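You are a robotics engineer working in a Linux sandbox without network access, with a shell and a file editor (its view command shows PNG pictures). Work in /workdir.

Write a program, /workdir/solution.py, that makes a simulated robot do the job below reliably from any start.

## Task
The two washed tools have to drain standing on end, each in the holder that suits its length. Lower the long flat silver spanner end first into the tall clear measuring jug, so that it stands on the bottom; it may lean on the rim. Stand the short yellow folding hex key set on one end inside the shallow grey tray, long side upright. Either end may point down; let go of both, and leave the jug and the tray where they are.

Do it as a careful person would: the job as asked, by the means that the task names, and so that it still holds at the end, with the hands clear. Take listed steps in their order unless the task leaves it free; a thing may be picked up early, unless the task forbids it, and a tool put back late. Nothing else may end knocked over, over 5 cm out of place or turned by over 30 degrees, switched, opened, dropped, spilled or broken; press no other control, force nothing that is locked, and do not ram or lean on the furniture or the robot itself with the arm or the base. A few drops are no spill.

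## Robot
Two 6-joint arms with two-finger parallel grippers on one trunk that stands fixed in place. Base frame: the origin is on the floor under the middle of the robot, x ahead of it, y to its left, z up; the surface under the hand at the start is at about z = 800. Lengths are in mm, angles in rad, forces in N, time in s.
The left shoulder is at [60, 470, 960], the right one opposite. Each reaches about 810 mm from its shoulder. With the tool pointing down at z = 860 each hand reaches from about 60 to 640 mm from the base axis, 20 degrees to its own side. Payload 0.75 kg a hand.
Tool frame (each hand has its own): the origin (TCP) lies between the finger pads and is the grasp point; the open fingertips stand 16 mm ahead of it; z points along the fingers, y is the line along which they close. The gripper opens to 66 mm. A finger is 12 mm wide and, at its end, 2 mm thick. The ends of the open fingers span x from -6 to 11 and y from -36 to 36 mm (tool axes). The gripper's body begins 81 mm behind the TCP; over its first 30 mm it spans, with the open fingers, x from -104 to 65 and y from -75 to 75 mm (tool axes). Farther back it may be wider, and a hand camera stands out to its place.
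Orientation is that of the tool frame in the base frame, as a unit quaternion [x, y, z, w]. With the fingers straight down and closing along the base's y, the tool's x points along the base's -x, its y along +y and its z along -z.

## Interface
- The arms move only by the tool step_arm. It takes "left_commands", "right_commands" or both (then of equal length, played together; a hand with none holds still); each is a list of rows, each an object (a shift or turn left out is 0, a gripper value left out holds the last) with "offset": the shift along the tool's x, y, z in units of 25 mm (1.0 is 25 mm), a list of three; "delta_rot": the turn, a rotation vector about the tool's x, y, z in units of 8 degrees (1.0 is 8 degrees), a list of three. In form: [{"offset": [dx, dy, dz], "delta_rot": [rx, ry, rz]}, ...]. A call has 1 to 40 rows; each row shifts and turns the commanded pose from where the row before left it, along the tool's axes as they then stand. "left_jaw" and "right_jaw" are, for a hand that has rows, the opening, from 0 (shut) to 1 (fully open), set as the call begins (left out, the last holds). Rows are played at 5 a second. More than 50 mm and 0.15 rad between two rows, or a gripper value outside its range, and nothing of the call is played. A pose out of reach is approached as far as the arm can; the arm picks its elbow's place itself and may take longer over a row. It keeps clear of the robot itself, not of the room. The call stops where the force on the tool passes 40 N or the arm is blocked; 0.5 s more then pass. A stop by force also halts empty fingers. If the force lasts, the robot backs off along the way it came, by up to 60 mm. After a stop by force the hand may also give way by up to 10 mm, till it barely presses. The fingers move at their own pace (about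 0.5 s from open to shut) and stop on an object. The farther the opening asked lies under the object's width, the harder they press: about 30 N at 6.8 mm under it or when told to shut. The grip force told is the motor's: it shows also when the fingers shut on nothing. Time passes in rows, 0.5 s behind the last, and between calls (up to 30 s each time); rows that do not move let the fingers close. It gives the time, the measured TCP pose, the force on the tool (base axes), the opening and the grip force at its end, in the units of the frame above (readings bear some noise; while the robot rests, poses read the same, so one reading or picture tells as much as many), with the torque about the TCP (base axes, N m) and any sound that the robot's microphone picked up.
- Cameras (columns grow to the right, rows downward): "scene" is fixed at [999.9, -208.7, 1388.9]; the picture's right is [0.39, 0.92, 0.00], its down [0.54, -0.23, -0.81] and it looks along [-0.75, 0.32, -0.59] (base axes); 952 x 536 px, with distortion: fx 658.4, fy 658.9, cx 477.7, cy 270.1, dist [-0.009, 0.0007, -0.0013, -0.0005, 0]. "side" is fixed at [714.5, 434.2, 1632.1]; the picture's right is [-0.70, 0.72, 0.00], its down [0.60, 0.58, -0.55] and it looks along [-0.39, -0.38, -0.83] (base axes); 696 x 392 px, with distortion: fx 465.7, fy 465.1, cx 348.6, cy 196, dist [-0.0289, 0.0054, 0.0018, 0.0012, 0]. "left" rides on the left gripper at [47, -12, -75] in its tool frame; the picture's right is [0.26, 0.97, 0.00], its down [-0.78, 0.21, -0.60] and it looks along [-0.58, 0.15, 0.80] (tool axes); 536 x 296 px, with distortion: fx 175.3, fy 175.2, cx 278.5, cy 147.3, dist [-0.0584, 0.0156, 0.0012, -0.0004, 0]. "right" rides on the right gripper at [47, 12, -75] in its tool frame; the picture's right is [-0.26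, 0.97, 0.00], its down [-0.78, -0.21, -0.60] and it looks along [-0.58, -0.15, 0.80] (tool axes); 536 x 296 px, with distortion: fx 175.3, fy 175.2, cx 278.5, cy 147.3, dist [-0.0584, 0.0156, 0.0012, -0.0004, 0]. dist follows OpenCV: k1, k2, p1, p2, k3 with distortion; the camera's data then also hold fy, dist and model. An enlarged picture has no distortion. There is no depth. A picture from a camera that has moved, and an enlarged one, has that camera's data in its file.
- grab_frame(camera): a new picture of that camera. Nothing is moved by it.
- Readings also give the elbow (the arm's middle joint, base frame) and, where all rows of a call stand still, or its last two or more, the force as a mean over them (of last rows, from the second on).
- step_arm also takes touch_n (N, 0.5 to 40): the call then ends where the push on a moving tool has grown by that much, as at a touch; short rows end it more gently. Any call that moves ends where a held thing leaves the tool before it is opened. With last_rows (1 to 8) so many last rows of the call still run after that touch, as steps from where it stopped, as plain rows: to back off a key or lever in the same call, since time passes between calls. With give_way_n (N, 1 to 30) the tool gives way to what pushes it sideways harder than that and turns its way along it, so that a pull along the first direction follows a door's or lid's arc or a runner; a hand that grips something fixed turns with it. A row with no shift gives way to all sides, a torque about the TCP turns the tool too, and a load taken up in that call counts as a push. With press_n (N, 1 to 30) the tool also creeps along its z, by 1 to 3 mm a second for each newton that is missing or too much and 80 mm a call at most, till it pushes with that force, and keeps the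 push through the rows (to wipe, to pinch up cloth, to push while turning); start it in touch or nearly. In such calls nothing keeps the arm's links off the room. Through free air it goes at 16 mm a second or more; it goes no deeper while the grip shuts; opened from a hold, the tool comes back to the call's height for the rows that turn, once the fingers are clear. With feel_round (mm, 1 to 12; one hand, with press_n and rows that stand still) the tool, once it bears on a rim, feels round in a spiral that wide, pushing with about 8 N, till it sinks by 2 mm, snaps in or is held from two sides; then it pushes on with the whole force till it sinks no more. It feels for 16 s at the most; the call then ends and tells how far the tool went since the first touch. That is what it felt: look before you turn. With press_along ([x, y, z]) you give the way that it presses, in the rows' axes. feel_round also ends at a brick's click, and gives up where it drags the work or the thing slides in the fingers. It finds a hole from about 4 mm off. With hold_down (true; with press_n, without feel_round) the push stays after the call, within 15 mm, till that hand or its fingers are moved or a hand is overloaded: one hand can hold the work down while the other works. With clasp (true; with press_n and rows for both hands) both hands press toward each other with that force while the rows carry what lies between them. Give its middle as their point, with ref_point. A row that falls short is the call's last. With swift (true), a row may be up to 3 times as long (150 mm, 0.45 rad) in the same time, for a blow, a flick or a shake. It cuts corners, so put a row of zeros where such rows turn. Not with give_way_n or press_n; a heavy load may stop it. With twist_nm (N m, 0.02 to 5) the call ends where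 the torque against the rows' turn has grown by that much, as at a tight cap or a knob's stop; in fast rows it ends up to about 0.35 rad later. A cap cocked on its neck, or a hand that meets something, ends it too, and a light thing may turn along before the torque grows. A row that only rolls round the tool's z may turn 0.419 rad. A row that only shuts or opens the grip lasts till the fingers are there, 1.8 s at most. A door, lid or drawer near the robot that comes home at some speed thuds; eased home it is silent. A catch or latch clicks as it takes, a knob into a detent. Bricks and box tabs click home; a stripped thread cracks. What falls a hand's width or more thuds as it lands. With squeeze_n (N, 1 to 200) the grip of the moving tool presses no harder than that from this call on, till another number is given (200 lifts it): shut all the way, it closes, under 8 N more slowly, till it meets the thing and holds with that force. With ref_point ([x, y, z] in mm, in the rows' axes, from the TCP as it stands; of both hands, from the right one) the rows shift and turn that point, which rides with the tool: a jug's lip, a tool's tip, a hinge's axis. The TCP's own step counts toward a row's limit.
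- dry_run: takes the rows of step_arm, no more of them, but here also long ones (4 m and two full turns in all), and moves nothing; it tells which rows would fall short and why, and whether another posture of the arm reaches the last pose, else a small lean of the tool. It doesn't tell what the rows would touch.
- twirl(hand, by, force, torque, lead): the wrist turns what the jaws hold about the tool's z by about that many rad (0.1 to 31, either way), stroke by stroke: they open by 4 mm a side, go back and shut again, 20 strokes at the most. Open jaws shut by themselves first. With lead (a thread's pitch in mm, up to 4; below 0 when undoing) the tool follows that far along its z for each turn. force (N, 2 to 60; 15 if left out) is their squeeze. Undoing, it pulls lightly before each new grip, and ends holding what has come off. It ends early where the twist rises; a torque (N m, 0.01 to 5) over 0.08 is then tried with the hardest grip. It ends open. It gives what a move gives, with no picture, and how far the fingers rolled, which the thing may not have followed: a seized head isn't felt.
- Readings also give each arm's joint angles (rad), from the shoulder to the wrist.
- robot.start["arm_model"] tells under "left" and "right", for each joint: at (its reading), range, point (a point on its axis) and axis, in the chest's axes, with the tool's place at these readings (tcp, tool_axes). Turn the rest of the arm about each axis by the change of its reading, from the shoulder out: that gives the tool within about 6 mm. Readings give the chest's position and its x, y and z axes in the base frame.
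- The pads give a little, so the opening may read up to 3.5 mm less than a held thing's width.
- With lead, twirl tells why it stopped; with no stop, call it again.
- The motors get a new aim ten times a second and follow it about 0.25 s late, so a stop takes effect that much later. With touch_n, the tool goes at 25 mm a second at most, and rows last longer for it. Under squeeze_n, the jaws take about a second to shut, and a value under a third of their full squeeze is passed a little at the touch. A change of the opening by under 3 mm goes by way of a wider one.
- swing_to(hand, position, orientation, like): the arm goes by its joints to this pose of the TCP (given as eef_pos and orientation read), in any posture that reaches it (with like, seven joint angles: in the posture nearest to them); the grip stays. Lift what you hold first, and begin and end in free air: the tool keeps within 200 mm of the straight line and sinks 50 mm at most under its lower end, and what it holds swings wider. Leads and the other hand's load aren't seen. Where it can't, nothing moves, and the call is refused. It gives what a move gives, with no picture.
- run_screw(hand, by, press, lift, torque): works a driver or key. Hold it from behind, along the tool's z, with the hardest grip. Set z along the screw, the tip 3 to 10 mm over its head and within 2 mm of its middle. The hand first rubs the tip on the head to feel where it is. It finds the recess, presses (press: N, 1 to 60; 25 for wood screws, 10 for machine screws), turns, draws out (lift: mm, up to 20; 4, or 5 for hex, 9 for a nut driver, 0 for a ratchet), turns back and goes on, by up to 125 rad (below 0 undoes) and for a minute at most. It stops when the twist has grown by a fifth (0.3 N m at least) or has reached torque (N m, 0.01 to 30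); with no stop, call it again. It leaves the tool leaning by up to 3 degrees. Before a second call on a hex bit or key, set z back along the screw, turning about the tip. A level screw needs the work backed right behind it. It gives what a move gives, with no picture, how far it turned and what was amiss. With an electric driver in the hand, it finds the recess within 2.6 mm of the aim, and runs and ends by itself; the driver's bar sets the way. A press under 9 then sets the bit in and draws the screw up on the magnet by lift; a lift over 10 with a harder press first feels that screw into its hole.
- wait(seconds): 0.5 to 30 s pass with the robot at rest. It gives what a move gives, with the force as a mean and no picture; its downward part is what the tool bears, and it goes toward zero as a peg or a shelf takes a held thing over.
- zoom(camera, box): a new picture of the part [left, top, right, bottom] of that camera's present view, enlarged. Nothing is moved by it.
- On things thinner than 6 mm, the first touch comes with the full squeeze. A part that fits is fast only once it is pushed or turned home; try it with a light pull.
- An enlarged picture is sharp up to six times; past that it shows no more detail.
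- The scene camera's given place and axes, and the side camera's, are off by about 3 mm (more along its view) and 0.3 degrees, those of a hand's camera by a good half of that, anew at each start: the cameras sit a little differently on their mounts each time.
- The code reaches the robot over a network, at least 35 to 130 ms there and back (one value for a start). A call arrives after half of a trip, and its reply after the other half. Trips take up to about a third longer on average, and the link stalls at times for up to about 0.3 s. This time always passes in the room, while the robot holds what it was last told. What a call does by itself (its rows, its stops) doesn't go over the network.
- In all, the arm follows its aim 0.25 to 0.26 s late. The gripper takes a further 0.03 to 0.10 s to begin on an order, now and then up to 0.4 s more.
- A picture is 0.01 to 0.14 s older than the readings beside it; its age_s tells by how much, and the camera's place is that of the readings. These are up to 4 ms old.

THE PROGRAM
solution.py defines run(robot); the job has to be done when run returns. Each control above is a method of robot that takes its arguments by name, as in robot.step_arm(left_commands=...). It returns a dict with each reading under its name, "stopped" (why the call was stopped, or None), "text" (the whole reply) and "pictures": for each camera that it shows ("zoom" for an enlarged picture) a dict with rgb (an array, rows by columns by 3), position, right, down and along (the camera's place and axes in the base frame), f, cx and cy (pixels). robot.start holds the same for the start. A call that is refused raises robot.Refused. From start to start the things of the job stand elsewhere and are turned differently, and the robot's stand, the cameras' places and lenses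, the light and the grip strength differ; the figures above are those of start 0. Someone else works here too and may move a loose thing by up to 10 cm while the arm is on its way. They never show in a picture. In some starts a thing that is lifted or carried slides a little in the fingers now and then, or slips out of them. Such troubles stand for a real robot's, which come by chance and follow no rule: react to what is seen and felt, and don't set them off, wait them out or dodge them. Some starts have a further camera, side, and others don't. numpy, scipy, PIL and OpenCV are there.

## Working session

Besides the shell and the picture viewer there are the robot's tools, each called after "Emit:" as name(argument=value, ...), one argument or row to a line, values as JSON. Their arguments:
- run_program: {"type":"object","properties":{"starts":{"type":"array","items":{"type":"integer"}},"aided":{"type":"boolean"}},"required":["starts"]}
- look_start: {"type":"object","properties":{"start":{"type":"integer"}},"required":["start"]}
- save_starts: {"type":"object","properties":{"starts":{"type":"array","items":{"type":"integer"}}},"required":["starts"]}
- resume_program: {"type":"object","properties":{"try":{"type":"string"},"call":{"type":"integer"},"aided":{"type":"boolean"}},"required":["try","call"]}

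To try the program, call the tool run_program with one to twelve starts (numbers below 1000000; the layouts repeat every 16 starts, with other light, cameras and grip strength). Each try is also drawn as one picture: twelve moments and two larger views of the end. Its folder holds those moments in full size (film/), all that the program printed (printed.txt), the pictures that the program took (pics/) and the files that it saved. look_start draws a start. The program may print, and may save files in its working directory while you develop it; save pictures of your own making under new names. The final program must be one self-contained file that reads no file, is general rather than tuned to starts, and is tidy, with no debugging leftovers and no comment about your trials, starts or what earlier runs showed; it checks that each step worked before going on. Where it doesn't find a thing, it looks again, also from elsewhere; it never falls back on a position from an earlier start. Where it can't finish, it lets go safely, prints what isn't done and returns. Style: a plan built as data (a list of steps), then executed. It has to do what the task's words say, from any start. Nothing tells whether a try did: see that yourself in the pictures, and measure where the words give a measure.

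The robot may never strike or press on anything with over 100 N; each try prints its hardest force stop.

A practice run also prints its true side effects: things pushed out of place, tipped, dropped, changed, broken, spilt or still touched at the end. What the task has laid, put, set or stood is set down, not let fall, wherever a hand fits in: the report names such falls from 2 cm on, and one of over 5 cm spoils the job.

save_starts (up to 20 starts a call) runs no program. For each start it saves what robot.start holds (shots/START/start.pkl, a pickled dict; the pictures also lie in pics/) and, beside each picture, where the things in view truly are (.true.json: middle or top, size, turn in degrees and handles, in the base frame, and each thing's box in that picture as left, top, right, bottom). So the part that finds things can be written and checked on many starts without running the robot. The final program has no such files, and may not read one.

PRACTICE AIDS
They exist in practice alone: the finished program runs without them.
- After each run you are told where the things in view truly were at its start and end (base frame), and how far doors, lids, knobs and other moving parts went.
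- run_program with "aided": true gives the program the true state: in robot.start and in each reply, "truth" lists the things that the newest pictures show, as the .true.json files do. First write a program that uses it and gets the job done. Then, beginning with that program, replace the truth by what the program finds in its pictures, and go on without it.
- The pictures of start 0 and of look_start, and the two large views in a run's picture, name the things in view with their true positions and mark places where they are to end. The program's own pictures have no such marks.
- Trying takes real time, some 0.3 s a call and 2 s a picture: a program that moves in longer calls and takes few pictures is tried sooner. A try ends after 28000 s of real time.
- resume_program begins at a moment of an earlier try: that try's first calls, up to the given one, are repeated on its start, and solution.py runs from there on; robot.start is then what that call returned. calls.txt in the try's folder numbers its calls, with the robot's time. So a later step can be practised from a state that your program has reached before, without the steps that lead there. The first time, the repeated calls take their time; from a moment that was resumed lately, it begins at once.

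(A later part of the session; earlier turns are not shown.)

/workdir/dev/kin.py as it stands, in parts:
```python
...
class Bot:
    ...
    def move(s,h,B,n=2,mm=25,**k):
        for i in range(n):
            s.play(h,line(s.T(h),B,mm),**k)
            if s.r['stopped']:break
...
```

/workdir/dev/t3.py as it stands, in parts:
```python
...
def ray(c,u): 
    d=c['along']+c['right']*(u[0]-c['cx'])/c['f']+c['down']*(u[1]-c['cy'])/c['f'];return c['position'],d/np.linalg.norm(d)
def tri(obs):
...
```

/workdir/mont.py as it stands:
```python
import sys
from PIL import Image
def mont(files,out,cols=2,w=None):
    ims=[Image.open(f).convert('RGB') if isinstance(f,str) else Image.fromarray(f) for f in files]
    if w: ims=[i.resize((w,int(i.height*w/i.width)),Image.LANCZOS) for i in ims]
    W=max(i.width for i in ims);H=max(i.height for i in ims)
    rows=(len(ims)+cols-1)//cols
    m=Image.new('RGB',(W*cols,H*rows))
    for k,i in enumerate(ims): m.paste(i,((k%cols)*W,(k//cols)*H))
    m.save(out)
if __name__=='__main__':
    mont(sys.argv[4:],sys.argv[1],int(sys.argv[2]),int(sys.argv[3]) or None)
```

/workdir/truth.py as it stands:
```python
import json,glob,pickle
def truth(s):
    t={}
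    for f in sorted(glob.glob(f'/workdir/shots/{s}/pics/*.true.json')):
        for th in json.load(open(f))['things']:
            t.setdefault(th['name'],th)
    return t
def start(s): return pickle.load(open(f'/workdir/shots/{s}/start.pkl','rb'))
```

```bash
mkdir -p /workdir/src; cd /workdir/src; cat > 10_geometry.py <<'E'
"""Stand the spanner in the measuring jug and the hex key set in the tray.

Each tool is gripped near one end with a slanted hand, upended in the air, and lowered into its
holder.  The arms' readings are some degrees off, so every approach is corrected by fitting the
things' outlines to pictures.  Lengths are in mm, angles in rad, poses are 4 x 4 matrices.
"""
import itertools
from collections import namedtuple

import cv2
import numpy as np
from scipy.spatial.transform import Rotation

BENCH_Z = 800.0
DEG = np.pi / 180
X, Y, Z = np.eye(3)
inv = np.linalg.inv


class Setback(Exception):
    """A step did not work out; the text says what was seen or felt."""


# ------------------------------------------------------------------------------------ geometry

def turn(axis, angle):
    return cv2.Rodrigues(np.asarray(axis, float) * angle)[0]


def pose(rotation=np.eye(3), position=(0, 0, 0)):
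    result = np.eye(4)
    result[:3, :3], result[:3, 3] = rotation, position
    return result


def shifted(frame, shift):
    return pose(frame[:3, :3], frame[:3, 3] + shift)


def placed(frame, points):
    return np.asarray(points, float) @ frame[:3, :3].T + frame[:3, 3]


def nudges(pivot, moves):
    """Rigid motions from rows of a shift and a rotation vector about the pivot."""
    moves = np.atleast_2d(moves)
    result = np.tile(np.eye(4), (len(moves), 1, 1))
    result[:, :3, :3] = Rotation.from_rotvec(moves[:, 3:]).as_matrix()
    result[:, :3, 3] = pivot + moves[:, :3] - result[:, :3, :3] @ pivot
    return result


def unit(vectors):
    return vectors / (np.linalg.norm(vectors, axis=-1, keepdims=True) + 1e-12)


def heading(angle):
    return np.stack([np.cos(angle), np.sin(angle), np.zeros_like(angle)], -1)


def rotation_between(a, b):
    return Rotation.from_matrix(a[:3, :3].T @ b[:3, :3]).as_rotvec()


def apart(a, b):
    """Distance and angle between two poses."""
    return np.linalg.norm(a[:3, 3] - b[:3, 3]), np.linalg.norm(rotation_between(a, b))


def straight(a, b, stride=20.0):
    """Poses along the straight way from a to b, both included."""
    distance, angle = apart(a, b)
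    spin = rotation_between(a, b)
    return [pose(a[:3, :3] @ turn(spin, t), a[:3, 3] + t * (b[:3, 3] - a[:3, 3]))
            for t in np.linspace(0, 1, int(max(distance / stride, angle / 0.08)) + 2)]


def box(xs, ys, zs):
    """The eight corners of a box; corner i has the upper x, y, z where bit 4, 2, 1 of i is set."""
    return np.array(list(itertools.product(xs, ys, zs)), float)


BOX_EDGES = [(i, i | bit) for bit in (4, 2, 1) for i in range(8) if not i & bit]


def along_edges(corners, spacing):
    """Points on the twelve edges of a box, which may be tapered or sheared."""
    return np.unique(np.concatenate([
        np.linspace(corners[i], corners[j], int(np.linalg.norm(corners[i] - corners[j]) / spacing) + 2)
        for i, j in BOX_EDGES]), axis=0)


E
cat > 20_arm.py <<'E'
# ---------------------------------------------------------------------------------------- arms

FULL_GAP = 66.0
FINGERTIP = np.array([0.0, 0.0, 11.0])
HAND_BLOCKS = [box((-25, 25), (-75, 75), (-108, -78)),
               box((37, 63), (-24, 24), (-97, -70)),
               box((-117, -60), (-27, 27), (-147, -95)),
               box((-60, 30), (-30, 30), (-145, -90)),
               box((-36, 36), (-36, 36), (-230, -145))]


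def finger_blocks(gap):
    """The two wedge-shaped fingers in the tool frame."""
    blocks = []
    for side in (1, -1):
        wedge = box((-28, 28), (4, 24), (-54, 0))
        wedge[1::2] = box((-6, 8), (0, 3), (15,))
        for block in (wedge, box((-28, 28), (4, 24), (-78, -54))):
            blocks.append((block + gap / 2 * Y) * (1, side, 1))
    return blocks


class Arm:
    """Shape and kinematics of one arm: waist, shoulder, elbow, forearm roll, pitch and roll."""

    def __init__(self, side, start):
        model = start["arm_model"][side]
        points = np.array(model["point"]) + start["chest position"]
        tcp = np.array(model["tcp"]) + start["chest position"]
        self.side = side
        self.mirror = 1 if side == "right" else -1
        self.shoulder = points[1]
        self.upper, self.fore, self.hand = np.linalg.norm(
            np.diff([points[1], points[3], points[5], tcp], axis=0), axis=1)
        upper = points[3] - points[1]
        outward = heading(self.mirror * model["at"][0])
        self.crank = np.arctan2(upper @ outward, upper[2]) - model["at"][1]
        self.limits = np.delete(model["range"], 2, axis=0)

    def frames(self, joints):
        """Poses of the upper arm, the forearm and the tool; each z runs along its link."""
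        waist, shoulder, elbow, twist, pitch, roll = joints
        base = turn(Z, self.mirror * waist)
        upper = pose(base @ turn(Y, shoulder + self.crank), self.shoulder)
        fore = pose(base @ turn(Y, shoulder + elbow), placed(upper, self.upper * Z))
        axes = fore[:3, :3] @ turn(Z, self.mirror * twist) @ turn(Y, pitch) @ turn(Z, self.mirror * roll)
        return upper, fore, pose(axes, placed(fore, self.fore * Z) + self.hand * axes[:, 2])

    def tool(self, joints):
        return self.frames(joints)[2]

    def solve(self, tool):
        """Joint angles for a tool pose, elbow up and wrist pitched down; None if out of reach."""
        wrist = placed(tool, -self.hand * Z) - self.shoulder
        reach = np.linalg.norm(wrist)
        if not 100 < reach < self.upper + self.fore - 1:
            return None
        slope = np.arctan2(np.hypot(wrist[0], wrist[1]), wrist[2])
        difference = self.upper ** 2 - self.fore ** 2
        upper = slope - np.arccos((reach ** 2 + difference) / (2 * self.upper * reach))
        fore = slope + np.arccos((reach ** 2 - difference) / (2 * self.fore * reach))
        waist = np.arctan2(wrist[1], wrist[0])
        rest = (turn(Z, waist) @ turn(Y, fore)).T @ tool[:3, :3]
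        return np.array([self.mirror * waist, upper - self.crank, fore - upper + self.crank,
                         self.mirror * np.arctan2(rest[1, 2], rest[0, 2]),
                         np.arccos(np.clip(rest[2, 2], -1, 1)),
                         self.mirror * np.arctan2(rest[2, 1], -rest[2, 0])])

    def slack(self, joints):
        """The least angle to a joint's limit, to the stretched elbow or to the straight wrist."""
        if joints is None:
            return -1.0
        return min((joints - self.limits[:, 0]).min(), (self.limits[:, 1] - joints).min(),
                   (joints[2] - self.crank - 0.1) / 2, joints[4] - 0.15)

    def sweep(self, first, last):
        """Joint angles from first to last, in steps that fit the rows of a move."""
        samples = [self.tool(joints) for joints in np.linspace(first, last, 9)]
        distance, angle = np.max([apart(a, b) for a, b in zip(samples, samples[1:])], axis=0) * 8
        return np.linspace(first, last, int(max(distance / 30, angle / 0.11)) + 2)

    def link_blocks(self, joints):
        upper, fore, _ = self.frames(joints)
        return [box((-75, 75), (-75, 75), (-125, 40)) + self.shoulder,
                placed(upper, box((-85, 30), (-40, 40), (0, self.upper))),
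                placed(fore, box((-40, 40), (-45, 45), (-70, self.fore + 20)))]

    def blocks(self, joints, tool, gap):
        """Boxes that cover the whole arm, in the base frame."""
        return self.link_blocks(joints) + [placed(tool, block) for block in HAND_BLOCKS + finger_blocks(gap)]


E
cat > 30_shapes.py <<'E'
# -------------------------------------------------------------------------------------- shapes

# Points on a contour with its tangent and its outward side; the kind of edge that it shows in a
# picture, and the contrast that counts as a clear edge.
Contour = namedtuple("Contour", "points tangents outward kind contrast")


def segment(a, b, spacing):
    a, b = np.asarray(a, float), np.asarray(b, float)
    count = max(2, int(np.linalg.norm(b - a) / spacing))
    return a + np.outer((np.arange(count) + 0.5) / count, b - a), np.tile(unit(b - a), (count, 1))


def arc(centre, radius, first, last, count):
    angles = np.linspace(first, last, count)
    return centre + radius * heading(angles), heading(angles + np.pi / 2), heading(angles)


def contour(pieces, kind, contrast):
    return Contour(*(np.concatenate(part) for part in zip(*pieces)), kind, contrast)


def silhouette(corners, eye, spacing, inset=0.0):
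    """Pieces of contour on those edges of an upright box that bound it as seen from the eye."""
    centre = corners.mean(axis=0)
    pieces = []
    for i, j in BOX_EDGES:
        outward = np.sign((corners[i] + corners[j]) / 2 - centre)
        facing = (outward * (eye - corners[i]))[outward != 0] > 0
        if facing[0] != facing[1]:
            points, tangents = segment(corners[i], corners[j], spacing)
            pieces.append((points - inset * outward, tangents, np.tile(outward, (len(points), 1))))
    return pieces


def sight_crosses(corners, eye, points, until=np.inf):
    """Whether the line from the eye through each point meets an upright box."""
    ends = (corners[[0, -1], None] - eye) / (points - eye + 1e-9)
    enter, leave = ends.min(axis=0).max(axis=1), ends.max(axis=0).min(axis=1)
    return (enter < leave) & (enter < until)


def only(outline, keep):
    return Contour(*(part[keep] for part in outline[:3]), *outline[3:])


class Spanner:
    """x runs from the ring to the open jaws, z through the flat."""
    name = "spanner"
    half = np.array([112.5, 20.5, 6.0])
    rests = [pose(position=5.5 * Z)]
    colour, plan_z, yaws = "grey", 3.0, np.arange(0, 360, 4) * DEG
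    ring, ring_radius, head, head_radius = np.array([-97.5, 0, 0]), 14.7, np.array([93.5, 0, 0]), 20.3
    shank = [(-80.0, 8.5), (36.0, 9.5), (57.0, 10.7), (71.0, 13.0)]

    def plan(self, x, y):
        return ((np.hypot(x - self.ring[0], y) < self.ring_radius)
                | ((np.hypot(x - self.head[0], y) < self.head_radius) & ((x < 88) | (abs(y) > 9)))
                | ((abs(x) < 85) & (abs(y) < np.interp(x, *zip(*self.shank)))))

    def outline(self, eye, kind="warm", contrast=0.35):
        face = np.sign(eye[2]) * Z
        pieces = [arc(self.ring + 5.5 * face, self.ring_radius, 50 * DEG, 310 * DEG, 18)]
        for side in (1, -1):
            pieces.append(arc(self.head + 4 * face, self.head_radius, side * 50 * DEG, side * 130 * DEG, 7))
            for (x0, y0), (x1, y1) in zip(self.shank, self.shank[1:]):
                points, tangents = segment((x0, side * y0, 0), (x1, side * y1, 0), 7)
                pieces.append((points + 2 * face, tangents, np.tile(side * Y, (len(points), 1))))
        return [contour(pieces, kind, contrast)]


class HexKeySet:
    """Two yellow plates with the keys between them; x is the long side, y crosses the plates."""
    name = "hex key set"
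    half = np.array([52.5, 18.0, 14.0])
    rests = [pose(position=14 * Z), pose(turn(X, 90 * DEG), 18 * Z)]
    colour, plan_z, yaws = "yellow", 0.0, np.arange(0, 180, 10) * DEG
    plates = [box((-52.5, 52.5), ys, (-14, 14)) for ys in ((-18, -13.5), (13.5, 18))]
    keys = box((-48, 48), (-13.5, 13.5), (-11, 11))

    def plan(self, x, y):
        return (abs(x) < 55) & (abs(y) < 22)

    def outline(self, eye):
        outlines = []
        for plate, other in (self.plates, self.plates[::-1]):
            edges = contour(silhouette(plate, eye, 4.5, inset=0.4), "warm", 0.25)
            hidden = sight_crosses(other, eye, edges.points) | sight_crosses(self.keys, eye, edges.points)
            outlines.append(only(edges, ~hidden)[:3])
        return [contour(outlines, "warm", 0.25)]


class Tray:
    """The origin lies on the bench under its middle; x is the long side."""
    name = "tray"
    half = np.array([77.5, 55.0, 45.0])
    rests = [pose()]
    colour, plan_z, yaws = "grey", 45.0, np.arange(0, 180, 6) * DEG
    floor, wall = 4.0, 5.0

    def plan(self, x, y):
        return (abs(x) < self.half[0]) & (abs(y) < self.half[1])

    @staticmethod
    def sides(length, width, z):
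        pieces = []
        for out, reach, run, span in ((X, length, Y, width), (Y, width, X, length)):
            for side in (out, -out):
                points, tangents = segment(-run * (span - 7), run * (span - 7), 8)
                pieces.append((points + side * reach + z * Z, tangents, np.tile(side, (len(points), 1))))
        return pieces

    def outline(self, eye):
        length, width, height = self.half
        outer = contour(self.sides(length, width, height), "warm", 0.2)
        inner = contour(self.sides(length - 4.5, width - 4.5, height), "any", 0.15)
        foot = contour(self.sides(length - 2.5, width - 2.5, 0.5), "warm", 0.2)
        return [outer, inner, only(foot, np.sum((eye - foot.points) * foot.outward, axis=1) > 60)]


class Jug:
    """The origin lies on the bench under the middle of its bottom; x points to the handle."""
    name = "jug"
    half = np.array([71.0, 60.0, 145.0])
    rests = [pose()]
    colour, plan_z, yaws = "line", 145.0, np.zeros(1)
    floor, height, rim, base = 4.0, 145.0, 59.3, 48.0
    handle = box((55, 104), (-11, 11), (25, 136))

    def plan(self, x, y):
        return abs(np.hypot(x, y) - self.rim) < 2.5

    def lip(self, angles, spout):
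        bulge = spout * np.exp(-((angles % (2 * np.pi) - np.pi) / (19 * DEG)) ** 2)
        return (self.rim + bulge)[:, None] * heading(angles) + self.height * Z

    def outline(self, eye, spout=11.5):
        angles = np.arange(0, 360, 6) * DEG
        rim = self.lip(angles, spout), unit(self.lip(angles + 0.01, spout) - self.lip(angles, spout)), heading(angles)
        toward = np.arctan2(eye[1], eye[0])
        slope = (self.rim - self.base) / self.height
        spread = np.arccos(np.clip((self.base + slope * eye[2]) / np.hypot(eye[0], eye[1]), -1, 1))
        walls = [arc(Z, self.base, toward - 0.9 * spread, toward + 0.9 * spread, 14)]
        for out in heading(toward + np.array([spread, -spread])):
            points, tangents = segment(self.base * out, self.rim * out + self.height * Z, 9)
            walls.append((points, tangents, np.tile(out, (len(points), 1))))
        bottom = arc(self.floor * Z, self.base - 2, 0, 2 * np.pi, 24)
        return [contour([rim, bottom], "line", 0.04), contour(walls, "warm", 0.1)]


SPANNER, HEX_KEY_SET, TRAY, JUG = Spanner(), HexKeySet(), Tray(), Jug()


E
cat > 40_vision.py <<'E'
# -------------------------------------------------------------------------------------- vision

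def pick(image, pixels):
    """Values of an image at pixels given in an array of any shape; zero outside."""
    flat = np.nan_to_num(pixels, nan=-9).reshape(-1, 2).astype(np.float32)
    padded = np.zeros((-(-len(flat) // 1024), 1024, 2), np.float32)
    padded.reshape(-1, 2)[:len(flat)] = flat
    values = cv2.remap(image, padded, None, cv2.INTER_LINEAR)
    return values.reshape(-1, *image.shape[2:])[:len(flat)].reshape(pixels.shape[:-1] + image.shape[2:])


class View:
    """One picture with its camera; the blocks that stand in front of the bench are masked."""

    def __init__(self, picture, blocks=()):
        self.picture = picture
        self.eye = np.asarray(picture["position"], float)
        self.axes = np.array([picture["right"], picture["down"], picture["along"]], float)
        self.rgb = cv2.GaussianBlur(picture["rgb"].astype(np.float32), (0, 0), 0.6)
        red, green, blue = cv2.split(self.rgb)
        self.warmth = (red - blue) / (red + blue + 30)
        self.light = np.log((red + green + blue) / 3 + 30)
        self.slopes = {}
        self.open = np.ones(red.shape, np.float32)
        for block in blocks:
            self.cover(block)

    def project(self, points):
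        local = (points - self.eye) @ self.axes.T
        depth = np.where(local[..., 2] > 5, local[..., 2], np.nan)
        x, y = np.clip(local[..., 0] / depth, -4, 4), np.clip(local[..., 1] / depth, -4, 4)
        k1, k2, p1, p2 = self.picture.get("dist", (0, 0, 0, 0))[:4]
        r2 = x * x + y * y
        gain = 1 + r2 * (k1 + r2 * k2)
        u = x * gain + 2 * p1 * x * y + p2 * (r2 + 2 * x * x)
        v = y * gain + 2 * p2 * x * y + p1 * (r2 + 2 * y * y)
        return np.stack([self.picture["cx"] + self.picture["f"] * u,
                         self.picture["cy"] + self.picture.get("fy", self.picture["f"]) * v], -1)

    def cover(self, block):
        pixels = self.project(along_edges(block, 15))
        pixels = pixels[~np.isnan(pixels[:, 0])]
        if len(pixels) > 2:
            cv2.fillConvexPoly(self.open, cv2.convexHull(pixels.round().astype(np.int32)), 0)

    def sees(self, points):
        return pick(self.open, self.project(points)) > 0.99

    def scale(self, point):
        """Pixels to a millimetre at a point."""
        return self.picture["f"] / max((point - self.eye) @ self.axes[2], 20)

    def colour(self, name):
        """How well each pixel suits a colour, from 0 to 1."""
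        red, green, blue = cv2.split(self.rgb)
        if name == "yellow":
            value = ((np.minimum(red, green) - blue) / (red + blue + 30) - 0.12) / 0.1
        elif name == "grey":
            value = np.minimum(0.38 - abs(self.warmth + 0.03), 0.2 - self.warmth) / 0.15
        elif name == "bench":
            value = np.minimum((-self.warmth - 0.28) / 0.08, (blue - 60) / 20)
        else:
            value = (self.light - cv2.medianBlur(self.light, 5)) / 0.04
        return np.clip(value, 0, 1)

    def edge(self, outline, pixels, normals, blur):
        """Strength of the outline's kind of edge across the normals; 1 is a clear edge."""
        if (outline.kind, blur) not in self.slopes:
            layers = {"warm": [self.warmth], "line": [self.light], "any": [self.warmth, self.light]}[outline.kind]
            orders = ((2, 0), (1, 1), (0, 2)) if outline.kind == "line" else ((1, 0), (0, 1))
            self.slopes[outline.kind, blur] = cv2.merge([
                cv2.Sobel(cv2.GaussianBlur(layer, (0, 0), blur), -1, *order)
                for layer in layers for order in orders]) * (blur + 0.5) * (blur if outline.kind == "line" else 0.31)
        slopes = pick(self.slopes[outline.kind, blur], pixels)
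        u, v = normals[..., 0], normals[..., 1]
        if outline.kind == "line":
            across = slopes[..., 0] * u * u + 2 * slopes[..., 1] * u * v + slopes[..., 2] * v * v
            strength = -across - abs(slopes[..., 0] + slopes[..., 2] - across)
            return np.nan_to_num(strength) / 4 / outline.contrast
        across = slopes[..., 0::2] * u[..., None] + slopes[..., 1::2] * v[..., None]
        lengthwise = slopes[..., 0::2] * v[..., None] - slopes[..., 1::2] * u[..., None]
        strength = -across[..., 0] if outline.kind == "warm" else np.linalg.norm(across, axis=-1)
        return np.nan_to_num(strength - np.linalg.norm(lengthwise, axis=-1)) / outline.contrast

    def trace(self, outline_of, frame):
        """The outlines of a thing at a pose: each with its points, pixels and outward normals."""
        for outline in outline_of(placed(inv(frame), self.eye)):
            points = placed(frame, outline.points)
            pixels = self.project(points)
            tangents = unit(self.project(placed(frame, outline.points + outline.tangents)) - pixels)
            normals = tangents[:, ::-1] * (1, -1)
            outward = self.project(placed(frame, outline.points + outline.outward)) - pixels
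            yield outline, points, pixels, normals * np.sign(np.sum(normals * outward, axis=1))[:, None]


# A fitted pose, the share of its outline that the pictures bear out, and the share in view.
Fit = namedtuple("Fit", "pose support seen")
UNSEEN_CREDIT = 0.3


def freedom(shift, spin):
    """Columns that span how far a pose may be off: shifts and turns along the base axes."""
    spread = np.concatenate([np.broadcast_to(shift, 3), np.broadcast_to(spin, 3)]).astype(float)
    return np.diag(spread)[:, spread > 0]


def agreement(views, outline_of, frame, motions, blur):
    """For each small motion of a thing, how well its outline then lies on edges."""
    scores = []
    for view in views:
        for outline, points, _, normals in view.trace(outline_of, frame):
            pixels = view.project(points @ motions[:, :3, :3].transpose(0, 2, 1) + motions[:, None, :3, 3])
            strength = np.clip(view.edge(outline, pixels, normals, blur), 0, 1)
            scores.append(np.where(pick(view.open, pixels) > 0.99, strength, UNSEEN_CREDIT))
    return np.concatenate(scores, axis=1).mean(axis=1)


def rate(views, outline_of, frame):
    strengths, total = [], 0
    for view in views:
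        reach = np.linspace(-1, 1, 5)[:, None, None] * max(1.0, 0.7 * view.scale(frame[:3, 3]))
        for outline, points, pixels, normals in view.trace(outline_of, frame):
            strength = view.edge(outline, pixels + reach * normals, normals, 1.0).max(axis=0)
            strengths.append(np.clip(strength, 0, 1)[view.sees(points)])
            total += len(points)
    strengths = np.concatenate(strengths)
    return Fit(frame, strengths.sum() / max(len(strengths), 1), len(strengths) / max(total, 1))


def merit(fit):
    return fit.support * fit.seen + UNSEEN_CREDIT * (1 - fit.seen)


def snap(views, outline_of, guess, spread, pivot, offset, reaches):
    """Pull an outline onto the nearest edges; offset is the pose's departure in units of spread."""
    for reach in reaches:
        frame = nudges(pivot, spread @ offset)[0] @ guess
        probes = nudges(pivot, (offset + 0.01 * np.eye(len(offset))) @ spread.T) @ guess @ inv(frame)
        steps = np.arange(-reach, reach + 0.01, 0.25)
        rows, errors, weights = [], [], []
        for view in views:
            for outline, points, pixels, normals in view.trace(outline_of, frame):
                strength = view.edge(outline, pixels + steps[:, None, None] * normals, normals, 1.0)
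                peaks = (strength[1:-1] >= strength[:-2]) & (strength[1:-1] > strength[2:])
                clear = np.clip(strength[1:-1], 0, 2) * peaks
                best = np.argmax(clear * np.exp(-(steps[1:-1, None] / reach) ** 2), axis=0)
                moved = np.array([view.project(placed(probe, points)) for probe in probes])
                rows.append(np.nan_to_num(np.sum((moved - pixels) * normals, axis=2).T) / 0.01)
                errors.append(steps[1:-1][best])
                weights.append(np.minimum(clear[best, np.arange(len(best))], 1) ** 2 * view.sees(points))
        rows, errors, weights = (np.concatenate(part) for part in (rows, errors, weights))
        change = np.zeros(len(offset))
        for _ in range(4):
            trust = weights / (1 + ((errors - rows @ change) / (0.4 + reach / 6)) ** 2) / 2
            change = np.linalg.solve((rows.T * trust) @ rows + np.eye(len(offset)), (rows.T * trust) @ errors - offset)
        offset = offset + change
    return offset


def fit_pose(views, outline_of, guess, spread, pivot=None, trials=600):
    """The pose near a guess whose outline lies best on the pictures' edges."""
    pivot = guess[:3, 3] if pivot is None else pivot
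    random = np.random.default_rng(0)
    size = spread.shape[1]
    offsets = np.zeros((1, size))
    scale = min(view.scale(guess[:3, 3]) for view in views)
    for width, blur in ((1.2, 3.0), (0.5, 2.0), (0.2, 1.0)):
        offsets = offsets[random.integers(len(offsets), size=trials)] + width * random.normal(size=(trials, size))
        blur *= max(1, round(scale / 1.5))
        scores = agreement(views, outline_of, guess, nudges(pivot, offsets @ spread.T), blur)
        offsets = offsets[np.argsort(0.002 * np.sum(offsets ** 2, axis=1) - scores)[:trials // 50]]
    reaches = np.array([3, 3, 2, 1.5]) * max(1, scale / 1.2)
    offsets = [snap(views, outline_of, guess, spread, pivot, offset, reaches) for offset in offsets[:2]]
    return max((rate(views, outline_of, nudges(pivot, spread @ offset)[0] @ guess) for offset in offsets), key=merit)


CELL = 2.5
GRID = np.stack(np.meshgrid(np.arange(130, 760, CELL), np.arange(-620, 620, CELL), [BENCH_Z], indexing="ij"), -1)[:, :, 0]


def bench_area(views):
    """The cells of the grid that lie on the blue bench top."""
    blue = np.max([pick(view.colour("bench"), view.project(GRID)) for view in views], axis=0) > 0.5
    blue = cv2.morphologyEx(blue.astype(np.uint8), cv2.MORPH_OPEN, np.ones((7, 7), np.uint8))
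    count, labels, stats, _ = cv2.connectedComponentsWithStats(blue)
    area = np.zeros(blue.shape, np.uint8)
    large = [label for label in range(1, count) if stats[label, cv2.CC_STAT_AREA] > 3000]
    if large:
        cv2.fillConvexPoly(area, cv2.convexHull(cv2.findNonZero(np.isin(labels, large).astype(np.uint8))), 1)
    return area > 0


def likely_places(views, thing, area, count):
    """Positions and yaws at which the pictures, laid on the bench, look most like a thing's plan."""
    level = GRID + (thing.rests[0][2, 3] + thing.plan_z) * Z
    seen = np.array([view.sees(level) for view in views], np.float32)
    colours = np.array([pick(view.colour(thing.colour), view.project(level)) for view in views])
    layer = ((colours * seen).sum(axis=0) + 0.03) / (seen.sum(axis=0) + 0.1)
    reach = int((np.hypot(*thing.half[:2]) + 15) / CELL)
    x, y = np.mgrid[-reach:reach + 1, -reach:reach + 1] * CELL
    scores = []
    for yaw in thing.yaws:
        inside = thing.plan(x * np.cos(yaw) + y * np.sin(yaw), y * np.cos(yaw) - x * np.sin(yaw)).astype(np.float32)
        around = cv2.dilate(inside, cv2.getStructuringElement(cv2.MORPH_ELLIPSE, (9, 9))) - inside
        scores.append(cv2.filter2D(layer.astype(np.float32), -1, inside / inside.sum() - around / around.sum()))
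    best, yaws = np.where(area, np.max(scores, axis=0), -1), thing.yaws[np.argmax(scores, axis=0)]
    places = []
    for _ in range(count):
        cell = np.unravel_index(best.argmax(), best.shape)
        if best[cell] > 0.02:
            places.append(pose(turn(Z, yaws[cell]), GRID[cell]))
        best[np.linalg.norm(GRID - GRID[cell], axis=-1) < 20] = -1
    return places


E
cd ../dev; cat > lib.py <<'E'
import glob,sys,pickle,time
sys.path[:0]=['/workdir','/workdir/dev']
from truth import truth,start
from mont import mont
for f in sorted(glob.glob('/workdir/src/*.py')): exec(compile(open(f).read(),f,'exec'))
np.set_printoptions(precision=2,suppress=True,linewidth=170)
def rpose(r,h): return pose(Rotation.from_quat(r[h+'_orientation']).as_matrix(),r[h+'_eef_pos'])
def rq(r,h): return np.delete(np.array(r[h+'_joint angles']),2)
def true_poses(t):
    o={}
    if 'spanner' in t: o[SPANNER]=pose(turn(Z,t['spanner']['yaw']*DEG),t['spanner']['centre'])
    if 'hex key set' in t: o[HEX_KEY_SET]=pose(turn(Z,t['hex key set']['yaw']*DEG),t['hex key set']['centre'])
    if 'clip tray' in t: o[TRAY]=pose(turn(Z,t['clip tray']['yaw']*DEG+np.pi/2),np.array(t['clip tray']['top'])-4*Z)
    if 'jug' in t: o[JUG]=pose(turn(Z,t['jug']['yaw']*DEG),np.array(t['jug']['top'])-4*Z)
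    return o
def draw(view,items,k=1,shade=True):
    im=view.picture['rgb'].copy()
    if shade: im[view.open<.5]=im[view.open<.5]*.6+np.array([60,0,0])
    im=cv2.resize(im,None,fx=k,fy=k,interpolation=cv2.INTER_CUBIC)
    for fn,T,col in items:
        for o,P,px,n in view.trace(fn,T):
            for u in px:
                if np.isfinite(u).all(): cv2.circle(im,tuple(int(a) for a in np.round(((u+.5)*k-.5)*8)),9,col,-1,cv2.LINE_AA,3)
    return im
def yaw_of(T): return np.degrees(np.arctan2(T[1,0],T[0,0]))
E
cat > t4.py <<'E'
from lib import *
cams=sys.argv[1].split(',')
ims=[]
for s in range(16):
    d=start(s);tp=true_poses(truth(s))
    blocks=[b for h in('left','right') for b in Arm(h,d).blocks(rq(d,h),rpose(d,h),66)]
    views=[View(d['pictures'][c],blocks) for c in cams]
    area=bench_area(views);items=[];line=''
    for th in (SPANNER,HEX_KEY_SET,TRAY,JUG):
        t0=time.time()
        pl=likely_places(views,th,area,12 if th is JUG else 4)
        fn=(lambda e:JUG.outline(e,0)) if th is JUG else th.outline
        fits=[fit_pose(views,fn,p@th.rests[0],freedom((6,6,0),(0,0,0 if th is JUG else 5*DEG)),trials=200) for p in pl]
        err=[np.linalg.norm((f.pose-tp[th])[:2,3]) for f in fits]
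        k=int(np.argmax([merit(f) for f in fits]))
        oth=max([merit(f) for f,e in zip(fits,err) if e>20]+[0])
        dy=(yaw_of(fits[k].pose)-yaw_of(tp[th])+90)%180-90 if th is not SPANNER else (yaw_of(fits[k].pose)-yaw_of(tp[th])+180)%360-180
        line+=f' | {th.name[:3]} k{k} e{err[k]:4.1f} y{dy if th is not JUG else 0:4.1f} m{merit(fits[k]):.2f}/{oth:.2f} {time.time()-t0:.1f}s'
        items.append((fn,fits[k].pose,(255,0,255)))
    print(s,line)
    ims.append(draw(views[0],items))
mont([ims[i] for i in (5,9,10,15)],'/workdir/pics/a.png',2)
E
python3 t4.py scene
```

```text
0  | spa k0 e 3.4 y-0.7 m0.94/0.65 1.0s | hex k1 e 8.2 y 0.0 m1.00/0.00 0.2s | tra k2 e398.7 y85.7 m0.46/0.46 0.5s | jug k0 e 6.2 y 0.0 m0.82/0.32 0.4s
1  | spa k0 e 6.2 y-0.0 m0.97/0.70 0.9s | hex k0 e 3.9 y-0.5 m1.00/0.00 0.2s | tra k2 e 4.7 y-0.0 m0.75/0.50 0.4s | jug k0 e 5.5 y 0.0 m0.74/0.29 0.5s
2  | spa k0 e11.7 y 0.3 m0.98/0.52 0.9s | hex k0 e14.3 y 0.4 m0.97/0.00 0.2s | tra k3 e19.9 y 0.5 m0.62/0.48 0.4s | jug k0 e13.9 y 0.0 m0.77/0.32 0.3s
3  | spa k0 e 6.4 y-0.7 m0.77/0.59 0.9s | hex k0 e 4.2 y-0.1 m0.98/0.00 0.2s | tra k2 e 4.2 y-0.2 m0.98/0.00 0.4s | jug k3 e 6.7 y 0.0 m0.74/0.28 0.3s
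4  | spa k0 e 7.2 y-0.7 m0.90/0.59 0.9s | hex k2 e 7.3 y 0.0 m0.98/0.00 0.2s | tra k0 e 6.8 y-0.1 m0.89/0.49 0.4s | jug k0 e 7.1 y 0.0 m0.84/0.31 0.3s
5  | spa k0 e 8.8 y-1.5 m0.98/0.70 0.9s | hex k1 e 7.2 y 1.4 m0.98/0.00 0.2s | tra k1 e 7.9 y-0.4 m0.85/0.46 0.4s | jug k0 e 5.1 y 0.0 m0.70/0.36 0.3s
6  | spa k2 e 1.5 y-0.8 m0.97/0.67 0.9s | hex k0 e 5.1 y-0.7 m0.78/0.00 0.2s | tra k1 e 3.8 y 0.1 m0.96/0.72 0.4s | jug k0 e 2.9 y 0.0 m0.82/0.30 0.3s
7  | spa k0 e 7.3 y-0.1 m0.74/0.47 0.9s | hex k0 e 1.8 y 0.5 m0.98/0.00 0.2s | tra k1 e 3.7 y-0.1 m0.98/0.72 0.4s | jug k0 e 3.4 y 0.0 m0.72/0.30 0.3s
8  | spa k0 e 4.7 y-1.8 m0.97/0.72 1.0s | hex k1 e 2.2 y-1.2 m0.94/0.00 0.2s | tra k0 e 2.3 y-0.1 m0.97/0.42 0.4s | jug k0 e 3.3 y 0.0 m0.72/0.29 0.3s
9  | spa k0 e 4.4 y-0.7 m0.98/0.70 0.9s | hex k2 e 8.3 y-0.6 m0.99/0.36 0.2s | tra k3 e 7.8 y 0.7 m0.96/0.55 0.4s | jug k0 e 5.0 y 0.0 m0.84/0.35 0.4s
10  | spa k0 e 4.1 y-1.2 m0.78/0.65 1.1s | hex k3 e 5.3 y-1.0 m0.95/0.00 0.2s | tra k2 e 5.1 y-0.0 m0.80/0.44 0.4s | jug k0 e 5.3 y 0.0 m0.71/0.30 0.3s
11  | spa k2 e 2.0 y-1.4 m0.98/0.66 0.9s | hex k0 e 1.4 y-0.6 m0.85/0.00 0.2s | tra k0 e 1.4 y 0.1 m0.80/0.70 0.4s | jug k0 e 2.3 y 0.0 m0.79/0.29 0.3s
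12  | spa k0 e 3.8 y 0.1 m0.98/0.65 1.2s | hex k3 e 5.2 y 0.1 m0.99/0.00 0.4s | tra k0 e 4.1 y-0.5 m0.98/0.50 0.8s | jug k0 e 2.4 y 0.0 m0.73/0.32 0.5s
13  | spa k0 e 1.7 y-0.2 m0.98/0.30 1.0s | hex k0 e 2.3 y-0.0 m0.97/0.48 0.2s | tra k1 e373.9 y19.7 m0.41/0.41 0.5s | jug k0 e 2.7 y 0.0 m0.83/0.28 0.4s
14  | spa k1 e 9.6 y-0.1 m0.78/0.59 1.0s | hex k0 e 7.6 y 0.7 m0.89/0.53 0.2s | tra k1 e 8.4 y 0.4 m0.85/0.70 0.4s | jug k0 e 6.5 y 0.0 m0.68/0.32 0.4s
15  | spa k2 e 0.7 y 0.3 m0.98/0.69 1.0s | hex k3 e 2.6 y 0.9 m1.00/0.00 0.2s | tra k0 e 1.4 y-0.0 m0.93/0.75 0.4s | jug k1 e 2.5 y 0.0 m0.76/0.35 0.3s
```

```bash
cd /workdir/dev; cat > t5.py <<'E'
from lib import *
ims=[]
for s in (0,13,2):
    d=start(s);tp=true_poses(truth(s))
    blocks=[b for h in('left','right') for b in Arm(h,d).blocks(rq(d,h),rpose(d,h),66)]
    v=View(d['pictures']['scene'],blocks)
    pl=likely_places([v],TRAY,bench_area([v]),4)
    print([(p[:2,3],round(yaw_of(p))) for p in pl],tp[TRAY][:2,3],yaw_of(tp[TRAY]))
    ims.append(draw(v,[(TRAY.outline,p,(255,0,255)) for p in pl]))
    ims.append((np.dstack([v.colour('grey'),v.colour('yellow'),v.colour('bench')])*255).astype(np.uint8))
mont(ims,'/workdir/pics/a.png',2,760)
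E
python3 t5.py
```

```text
[(array([615., 420.]), 174), (array([450., 190.]), 138), (array([592.5, 535. ]), 84), (array([610., 400.]), 0)] [400. 196.] 3.0000000000000044
[(array([620. , 372.5]), 108), (array([625. , 352.5]), 108), (array([602.5, 352.5]), 12), (array([615. , 392.5]), 96)] [334. 123.] -91.0
[(array([ 570., -355.]), 84), (array([357.5, -65. ]), 30), (array([342.5, 145. ]), 78), (array([325. , 162.5]), 168)] [307. 165.] -12.000000000000004
```

View /workdir/pics/a.png

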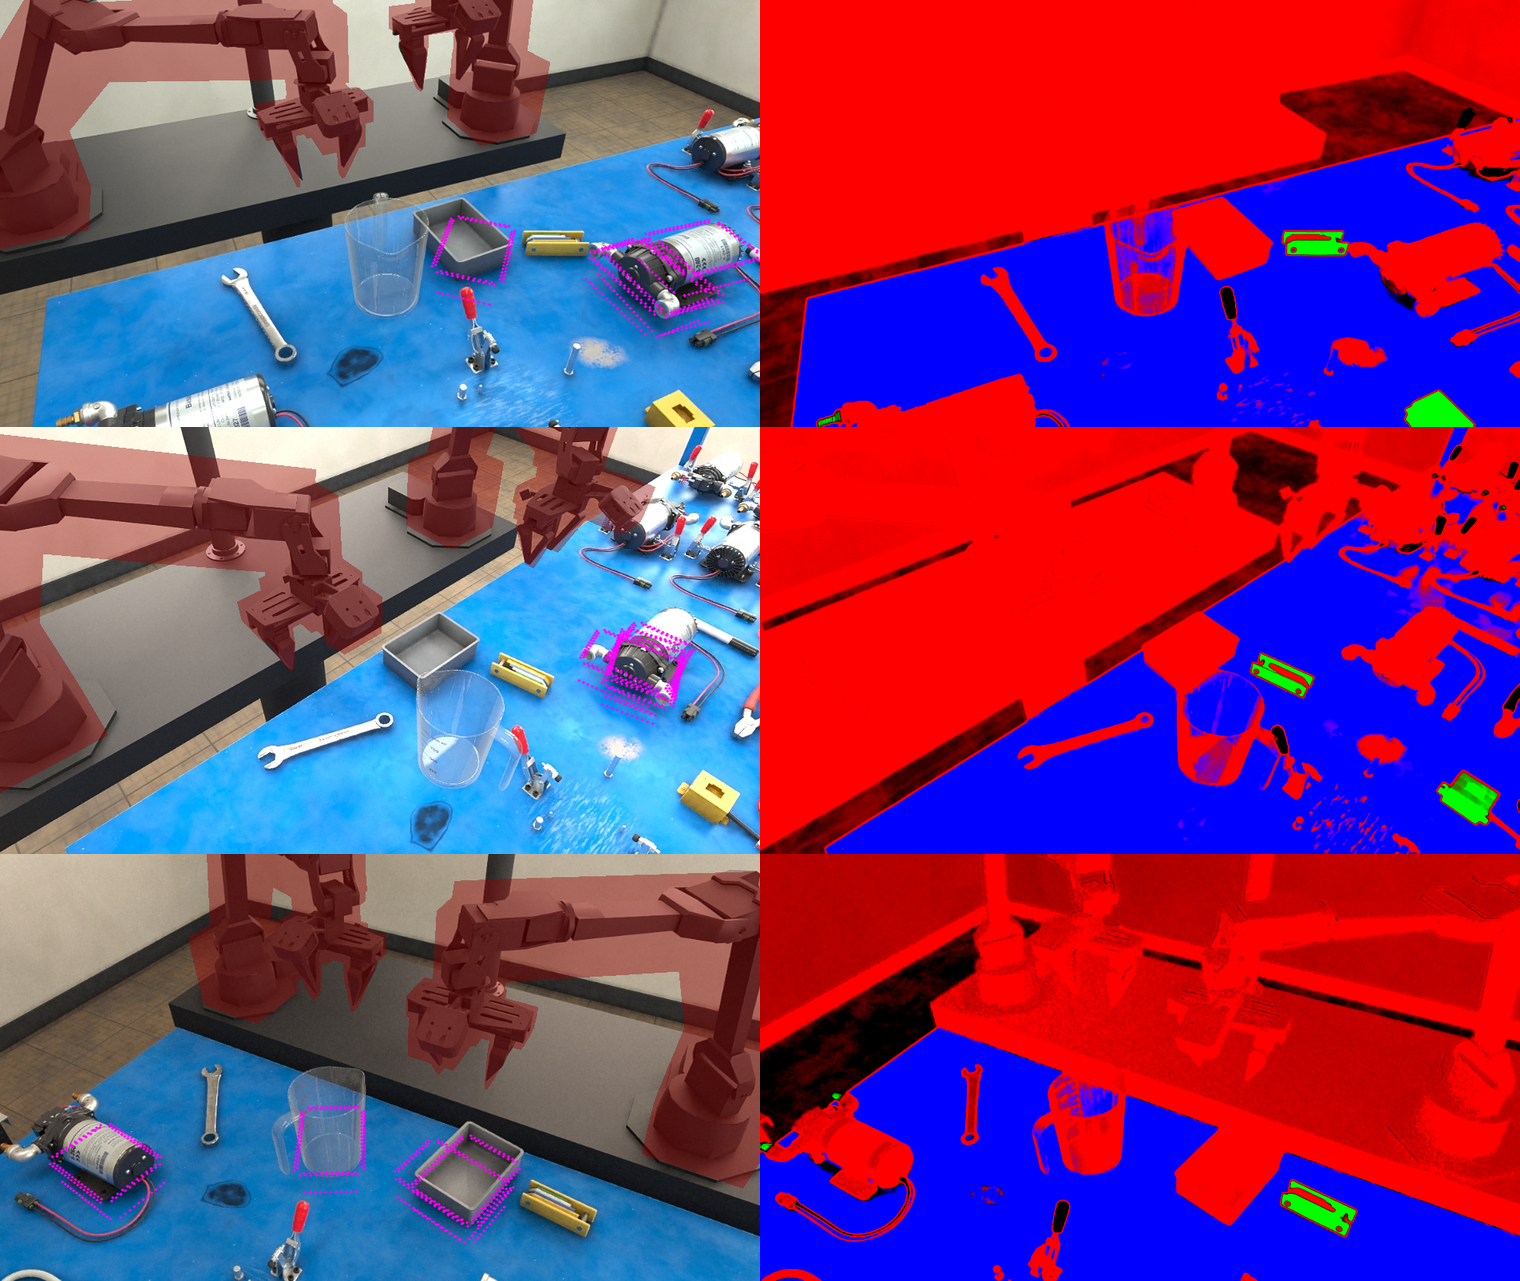

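```bash
cd /workdir/src; python3 - <<'E'
import re
s=open('30_shapes.py').read()
s=s.replace('''    colour, plan_z, yaws = "grey", 3.0, np.arange(0, 360, 4) * DEG
''','''    yaws = np.arange(0, 360, 4) * DEG
    colour, body = "grey", np.linspace((-80, 0, 0), (80, 0, 0), 17)
''')
s=s.replace('''    colour, plan_z, yaws = "yellow", 0.0, np.arange(0, 180, 10) * DEG
''','''    yaws = np.arange(0, 180, 6) * DEG
    colour, body = "yellow", box(np.linspace(-36, 36, 5), (-16, 16), (-12, 12))
''')
s=s.replace('''    colour, plan_z, yaws = "grey", 45.0, np.arange(0, 180, 6) * DEG
''','''    yaws = np.arange(0, 180, 5) * DEG
    colour, body = "grey", box(np.linspace(-65, 65, 5), np.linspace(-42, 42, 4), (45,))
''')
s=s.replace('''    colour, plan_z, yaws = "line", 145.0, np.zeros(1)
''','''    yaws = np.arange(0, 360, 20) * DEG
    colour, body = "any", np.zeros((1, 3))
''')
s=re.sub(r'    def plan\(self, x, y\):\n(        .*\n)+\n','',s)
s=s.replace('''    def lip(self, angles, spout):
        bulge = spout * np.exp''','''    def lip(self, angles):
        bulge = 11.5 * np.exp''').replace('def outline(self, eye, spout=11.5)','def outline(self, eye)').replace(', spout)',')')
open('30_shapes.py','w').write(s)
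s=open('40_vision.py').read()
s=s.replace('''            value = (self.light - cv2.medianBlur(self.light, 5)) / 0.04
''','''            value = np.ones_like(red)
''')
s=s[:s.index('def likely_places')]+'''def likely_places(views, thing, rest, area, count):
    """Poses on the bench at which a thing's colour and its outline from above suit the pictures best."""
    margin = int(np.hypot(*thing.half[:2]) / CELL) + 2
    outlines = thing.outline(placed(inv(rest), (1, 1, 3000)))
    colours = [view.colour(thing.colour) for view in views]
    levels = functools.cache(lambda z: [view.project(GRID + z * Z) for view in views])
    slopes = functools.cache(lambda z: [[view.project(GRID + z * Z + axis) - pixels for axis in (X, Y)]
                                        for view, pixels in zip(views, levels(z))])

    @functools.cache
    def layer(index, z, sector=0):
        values = []
        for view, colour, pixels, (by_x, by_y) in zip(views, colours, levels(z), slopes(z)):
            if index is None:
                value = pick(colour, pixels)
            else:
                tangents = by_y * np.cos(sector * 15 * DEG) - by_x * np.sin(sector * 15 * DEG)
                strength = view.edge(outlines[index], pixels, unit(tangents[..., ::-1] * (-1, 1)), 1.0)
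                value = cv2.dilate(np.clip(strength, 0, 1).astype(np.float32), np.ones((3, 3)))
            values.append(np.where(pick(view.open, pixels) > 0.99, value, UNSEEN_CREDIT))
        return np.pad(np.mean(values, axis=0, dtype=np.float32), margin)

    def under(point, index, *sector):
        i, j = (point[:2] / CELL).round().astype(int) + margin
        return layer(index, 4 * round(point[2] / 4), *sector)[i:i + area.shape[0], j:j + area.shape[1]]

    scores = []
    for yaw in thing.yaws:
        frame = pose(turn(Z, yaw)) @ rest
        edges = [under(point, index, round(np.arctan2(out[1], out[0]) / (15 * DEG)) % 24)
                 for index, outline in enumerate(outlines)
                 for point, tangent, out in zip(placed(frame, outline.points), outline.tangents @ frame[:3, :3].T,
                                                outline.outward @ frame[:3, :3].T) if abs(tangent[2]) < 0.1]
        filling = [under(point, None) for point in placed(frame, thing.body)]
        scores.append(sum(edges) / len(edges) * sum(filling) / len(filling))
    best, yaws = np.where(area, np.max(scores, axis=0), 0), thing.yaws[np.argmax(scores, axis=0)]
    places = []
    for _ in range(count):
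        cell = np.unravel_index(best.argmax(), best.shape)
        if best[cell] > 0.08:
            places.append(pose(turn(Z, yaws[cell]), GRID[cell]) @ rest)
        best[np.linalg.norm(GRID - GRID[cell], axis=-1) < 20] = 0
    return places


'''
s=s.replace('CELL = 2.5','CELL = 3.0')
open('40_vision.py','w').write(s)
s=open('10_geometry.py').read()
s=s.replace('import itertools','import functools\nimport itertools')
open('10_geometry.py','w').write(s)
E
cd ../dev; cat > t4.py <<'E'
from lib import *
cams=sys.argv[1].split(',')
ims=[]
for s in range(16):
    d=start(s);tp=true_poses(truth(s))
    blocks=[b for h in('left','right') for b in Arm(h,d).blocks(rq(d,h),rpose(d,h),66)]
    views=[View(d['pictures'][c],blocks) for c in cams]
    area=bench_area(views);items=[];line=''
    for th in (SPANNER,HEX_KEY_SET,TRAY,JUG):
        t0=time.time()
        pl=likely_places(views,th,th.rests[0],area,6)
        fn=th.outline
        fits=[fit_pose(views,fn,p,freedom((4,4,0),(0,0,(20 if th is JUG else 4)*DEG)),trials=200) for p in pl]
        err=[np.linalg.norm((f.pose-tp[th])[:2,3]) for f in fits]
        k=int(np.argmax([merit(f) for f in fits]))
        oth=max([merit(f) for f,e in zip(fits,err) if e>20]+[0])
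        dy=(yaw_of(fits[k].pose)-yaw_of(tp[th])+90)%180-90 if th not in (SPANNER,JUG) else (yaw_of(fits[k].pose)-yaw_of(tp[th])+180)%360-180
        line+=f' | {th.name[:3]} k{k} e{err[k]:4.1f} y{dy:4.1f} m{merit(fits[k]):.2f}/{oth:.2f} {time.time()-t0:.1f}s'
        items.append((fn,fits[k].pose,(255,0,255)))
    print(s,line)
    ims.append(draw(views[0],items))
mont([ims[i] for i in (5,9,10,15)],'/workdir/pics/a.png',2)
E
python3 t4.py scene
```

```text
0  | spa k0 e 3.5 y-0.6 m0.94/0.65 1.0s | hex k3 e 8.3 y 0.8 m0.99/0.51 0.8s | tra k0 e 7.8 y 0.1 m0.90/0.58 1.0s | jug k0 e 6.1 y180.0 m0.82/0.38 1.0s
1  | spa k0 e 6.5 y-0.1 m0.97/0.69 0.9s | hex k0 e 4.1 y-0.6 m1.00/0.51 0.7s | tra k0 e 5.0 y-0.1 m0.75/0.57 1.0s | jug k0 e 4.3 y167.8 m0.72/0.34 1.0s
2  | spa k0 e11.4 y 0.1 m0.98/0.58 1.0s | hex k0 e14.8 y-0.2 m0.97/0.28 0.8s | tra k0 e13.8 y 0.5 m0.84/0.48 1.1s | jug k0 e13.8 y 1.5 m0.82/0.38 1.1s
3  | spa k0 e 7.5 y-0.6 m0.77/0.58 1.2s | hex k0 e 4.1 y-0.0 m0.98/0.52 1.0s | tra k0 e 4.3 y-0.2 m0.98/0.63 1.3s | jug k0 e 7.2 y-173.7 m0.72/0.27 1.2s
4  | spa k0 e 7.0 y-0.8 m0.90/0.59 1.4s | hex k1 e 7.2 y-0.8 m0.98/0.57 1.1s | tra k0 e 6.7 y-0.1 m0.89/0.44 1.6s | jug k0 e 8.0 y90.3 m0.79/0.34 1.5s
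5  | spa k0 e 8.8 y-1.5 m0.98/0.73 1.5s | hex k0 e 7.3 y 1.5 m0.98/0.50 1.1s | tra k0 e 7.9 y-0.4 m0.85/0.51 1.6s | jug k0 e 5.4 y-0.0 m0.77/0.34 1.4s
6  | spa k0 e 3.4 y-0.7 m0.96/0.67 1.5s | hex k1 e 2.8 y-0.7 m0.73/0.28 1.1s | tra k0 e 4.0 y 0.1 m0.96/0.74 1.6s | jug k0 e 3.0 y-158.9 m0.84/0.36 1.5s
7  | spa k0 e 6.7 y-0.4 m0.74/0.60 1.4s | hex k0 e 2.2 y 0.7 m0.98/0.63 0.9s | tra k0 e 3.7 y-0.1 m0.98/0.63 1.2s | jug k0 e 6.7 y173.3 m0.66/0.34 1.2s
8  | spa k0 e 4.9 y-1.8 m0.97/0.71 1.3s | hex k0 e 2.0 y-1.4 m0.94/0.60 1.0s | tra k4 e 2.2 y-0.2 m0.97/0.51 1.4s | jug k0 e 3.2 y 3.5 m0.73/0.37 1.3s
9  | spa k0 e 4.4 y-0.7 m0.98/0.70 1.3s | hex k1 e 8.5 y-0.6 m0.99/0.47 1.0s | tra k0 e 7.7 y 0.8 m0.96/0.52 1.4s | jug k0 e 5.2 y 1.2 m0.82/0.36 1.2s
10  | spa k0 e 8.3 y-0.1 m0.79/0.65 1.2s | hex k2 e 4.4 y-0.1 m0.94/0.38 0.9s | tra k0 e 5.1 y-0.1 m0.80/0.50 1.2s | jug k0 e 4.9 y139.3 m0.72/0.36 1.0s
11  | spa k0 e 3.0 y-1.4 m0.98/0.67 1.0s | hex k2 e 1.7 y-0.9 m0.85/0.27 0.9s | tra k1 e 1.6 y 0.1 m0.80/0.72 1.2s | jug k0 e 1.4 y 1.0 m0.85/0.31 0.9s
12  | spa k0 e 3.8 y 0.2 m0.98/0.69 1.0s | hex k0 e 5.5 y-0.1 m0.99/0.51 1.0s | tra k0 e 4.2 y-0.5 m0.98/0.49 1.5s | jug k0 e 2.6 y 1.3 m0.79/0.38 1.4s
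13  | spa k0 e 1.6 y-0.3 m0.98/0.58 1.4s | hex k0 e 2.6 y 0.1 m0.97/0.47 1.1s | tra k0 e 1.9 y 0.5 m0.79/0.42 1.5s | jug k0 e 1.3 y-2.5 m0.74/0.32 1.4s
14  | spa k0 e 9.6 y-0.0 m0.78/0.59 1.4s | hex k0 e 7.6 y 0.7 m0.89/0.57 1.1s | tra k0 e 8.4 y 0.3 m0.85/0.70 1.2s | jug k0 e 6.7 y 0.6 m0.74/0.31 1.0s
15  | spa k0 e 2.6 y 0.4 m0.98/0.70 0.9s | hex k0 e 2.4 y 0.4 m1.00/0.32 0.8s | tra k4 e 1.4 y 0.0 m0.93/0.75 1.0s | jug k0 e 2.4 y-0.8 m0.78/0.39 1.2s
```

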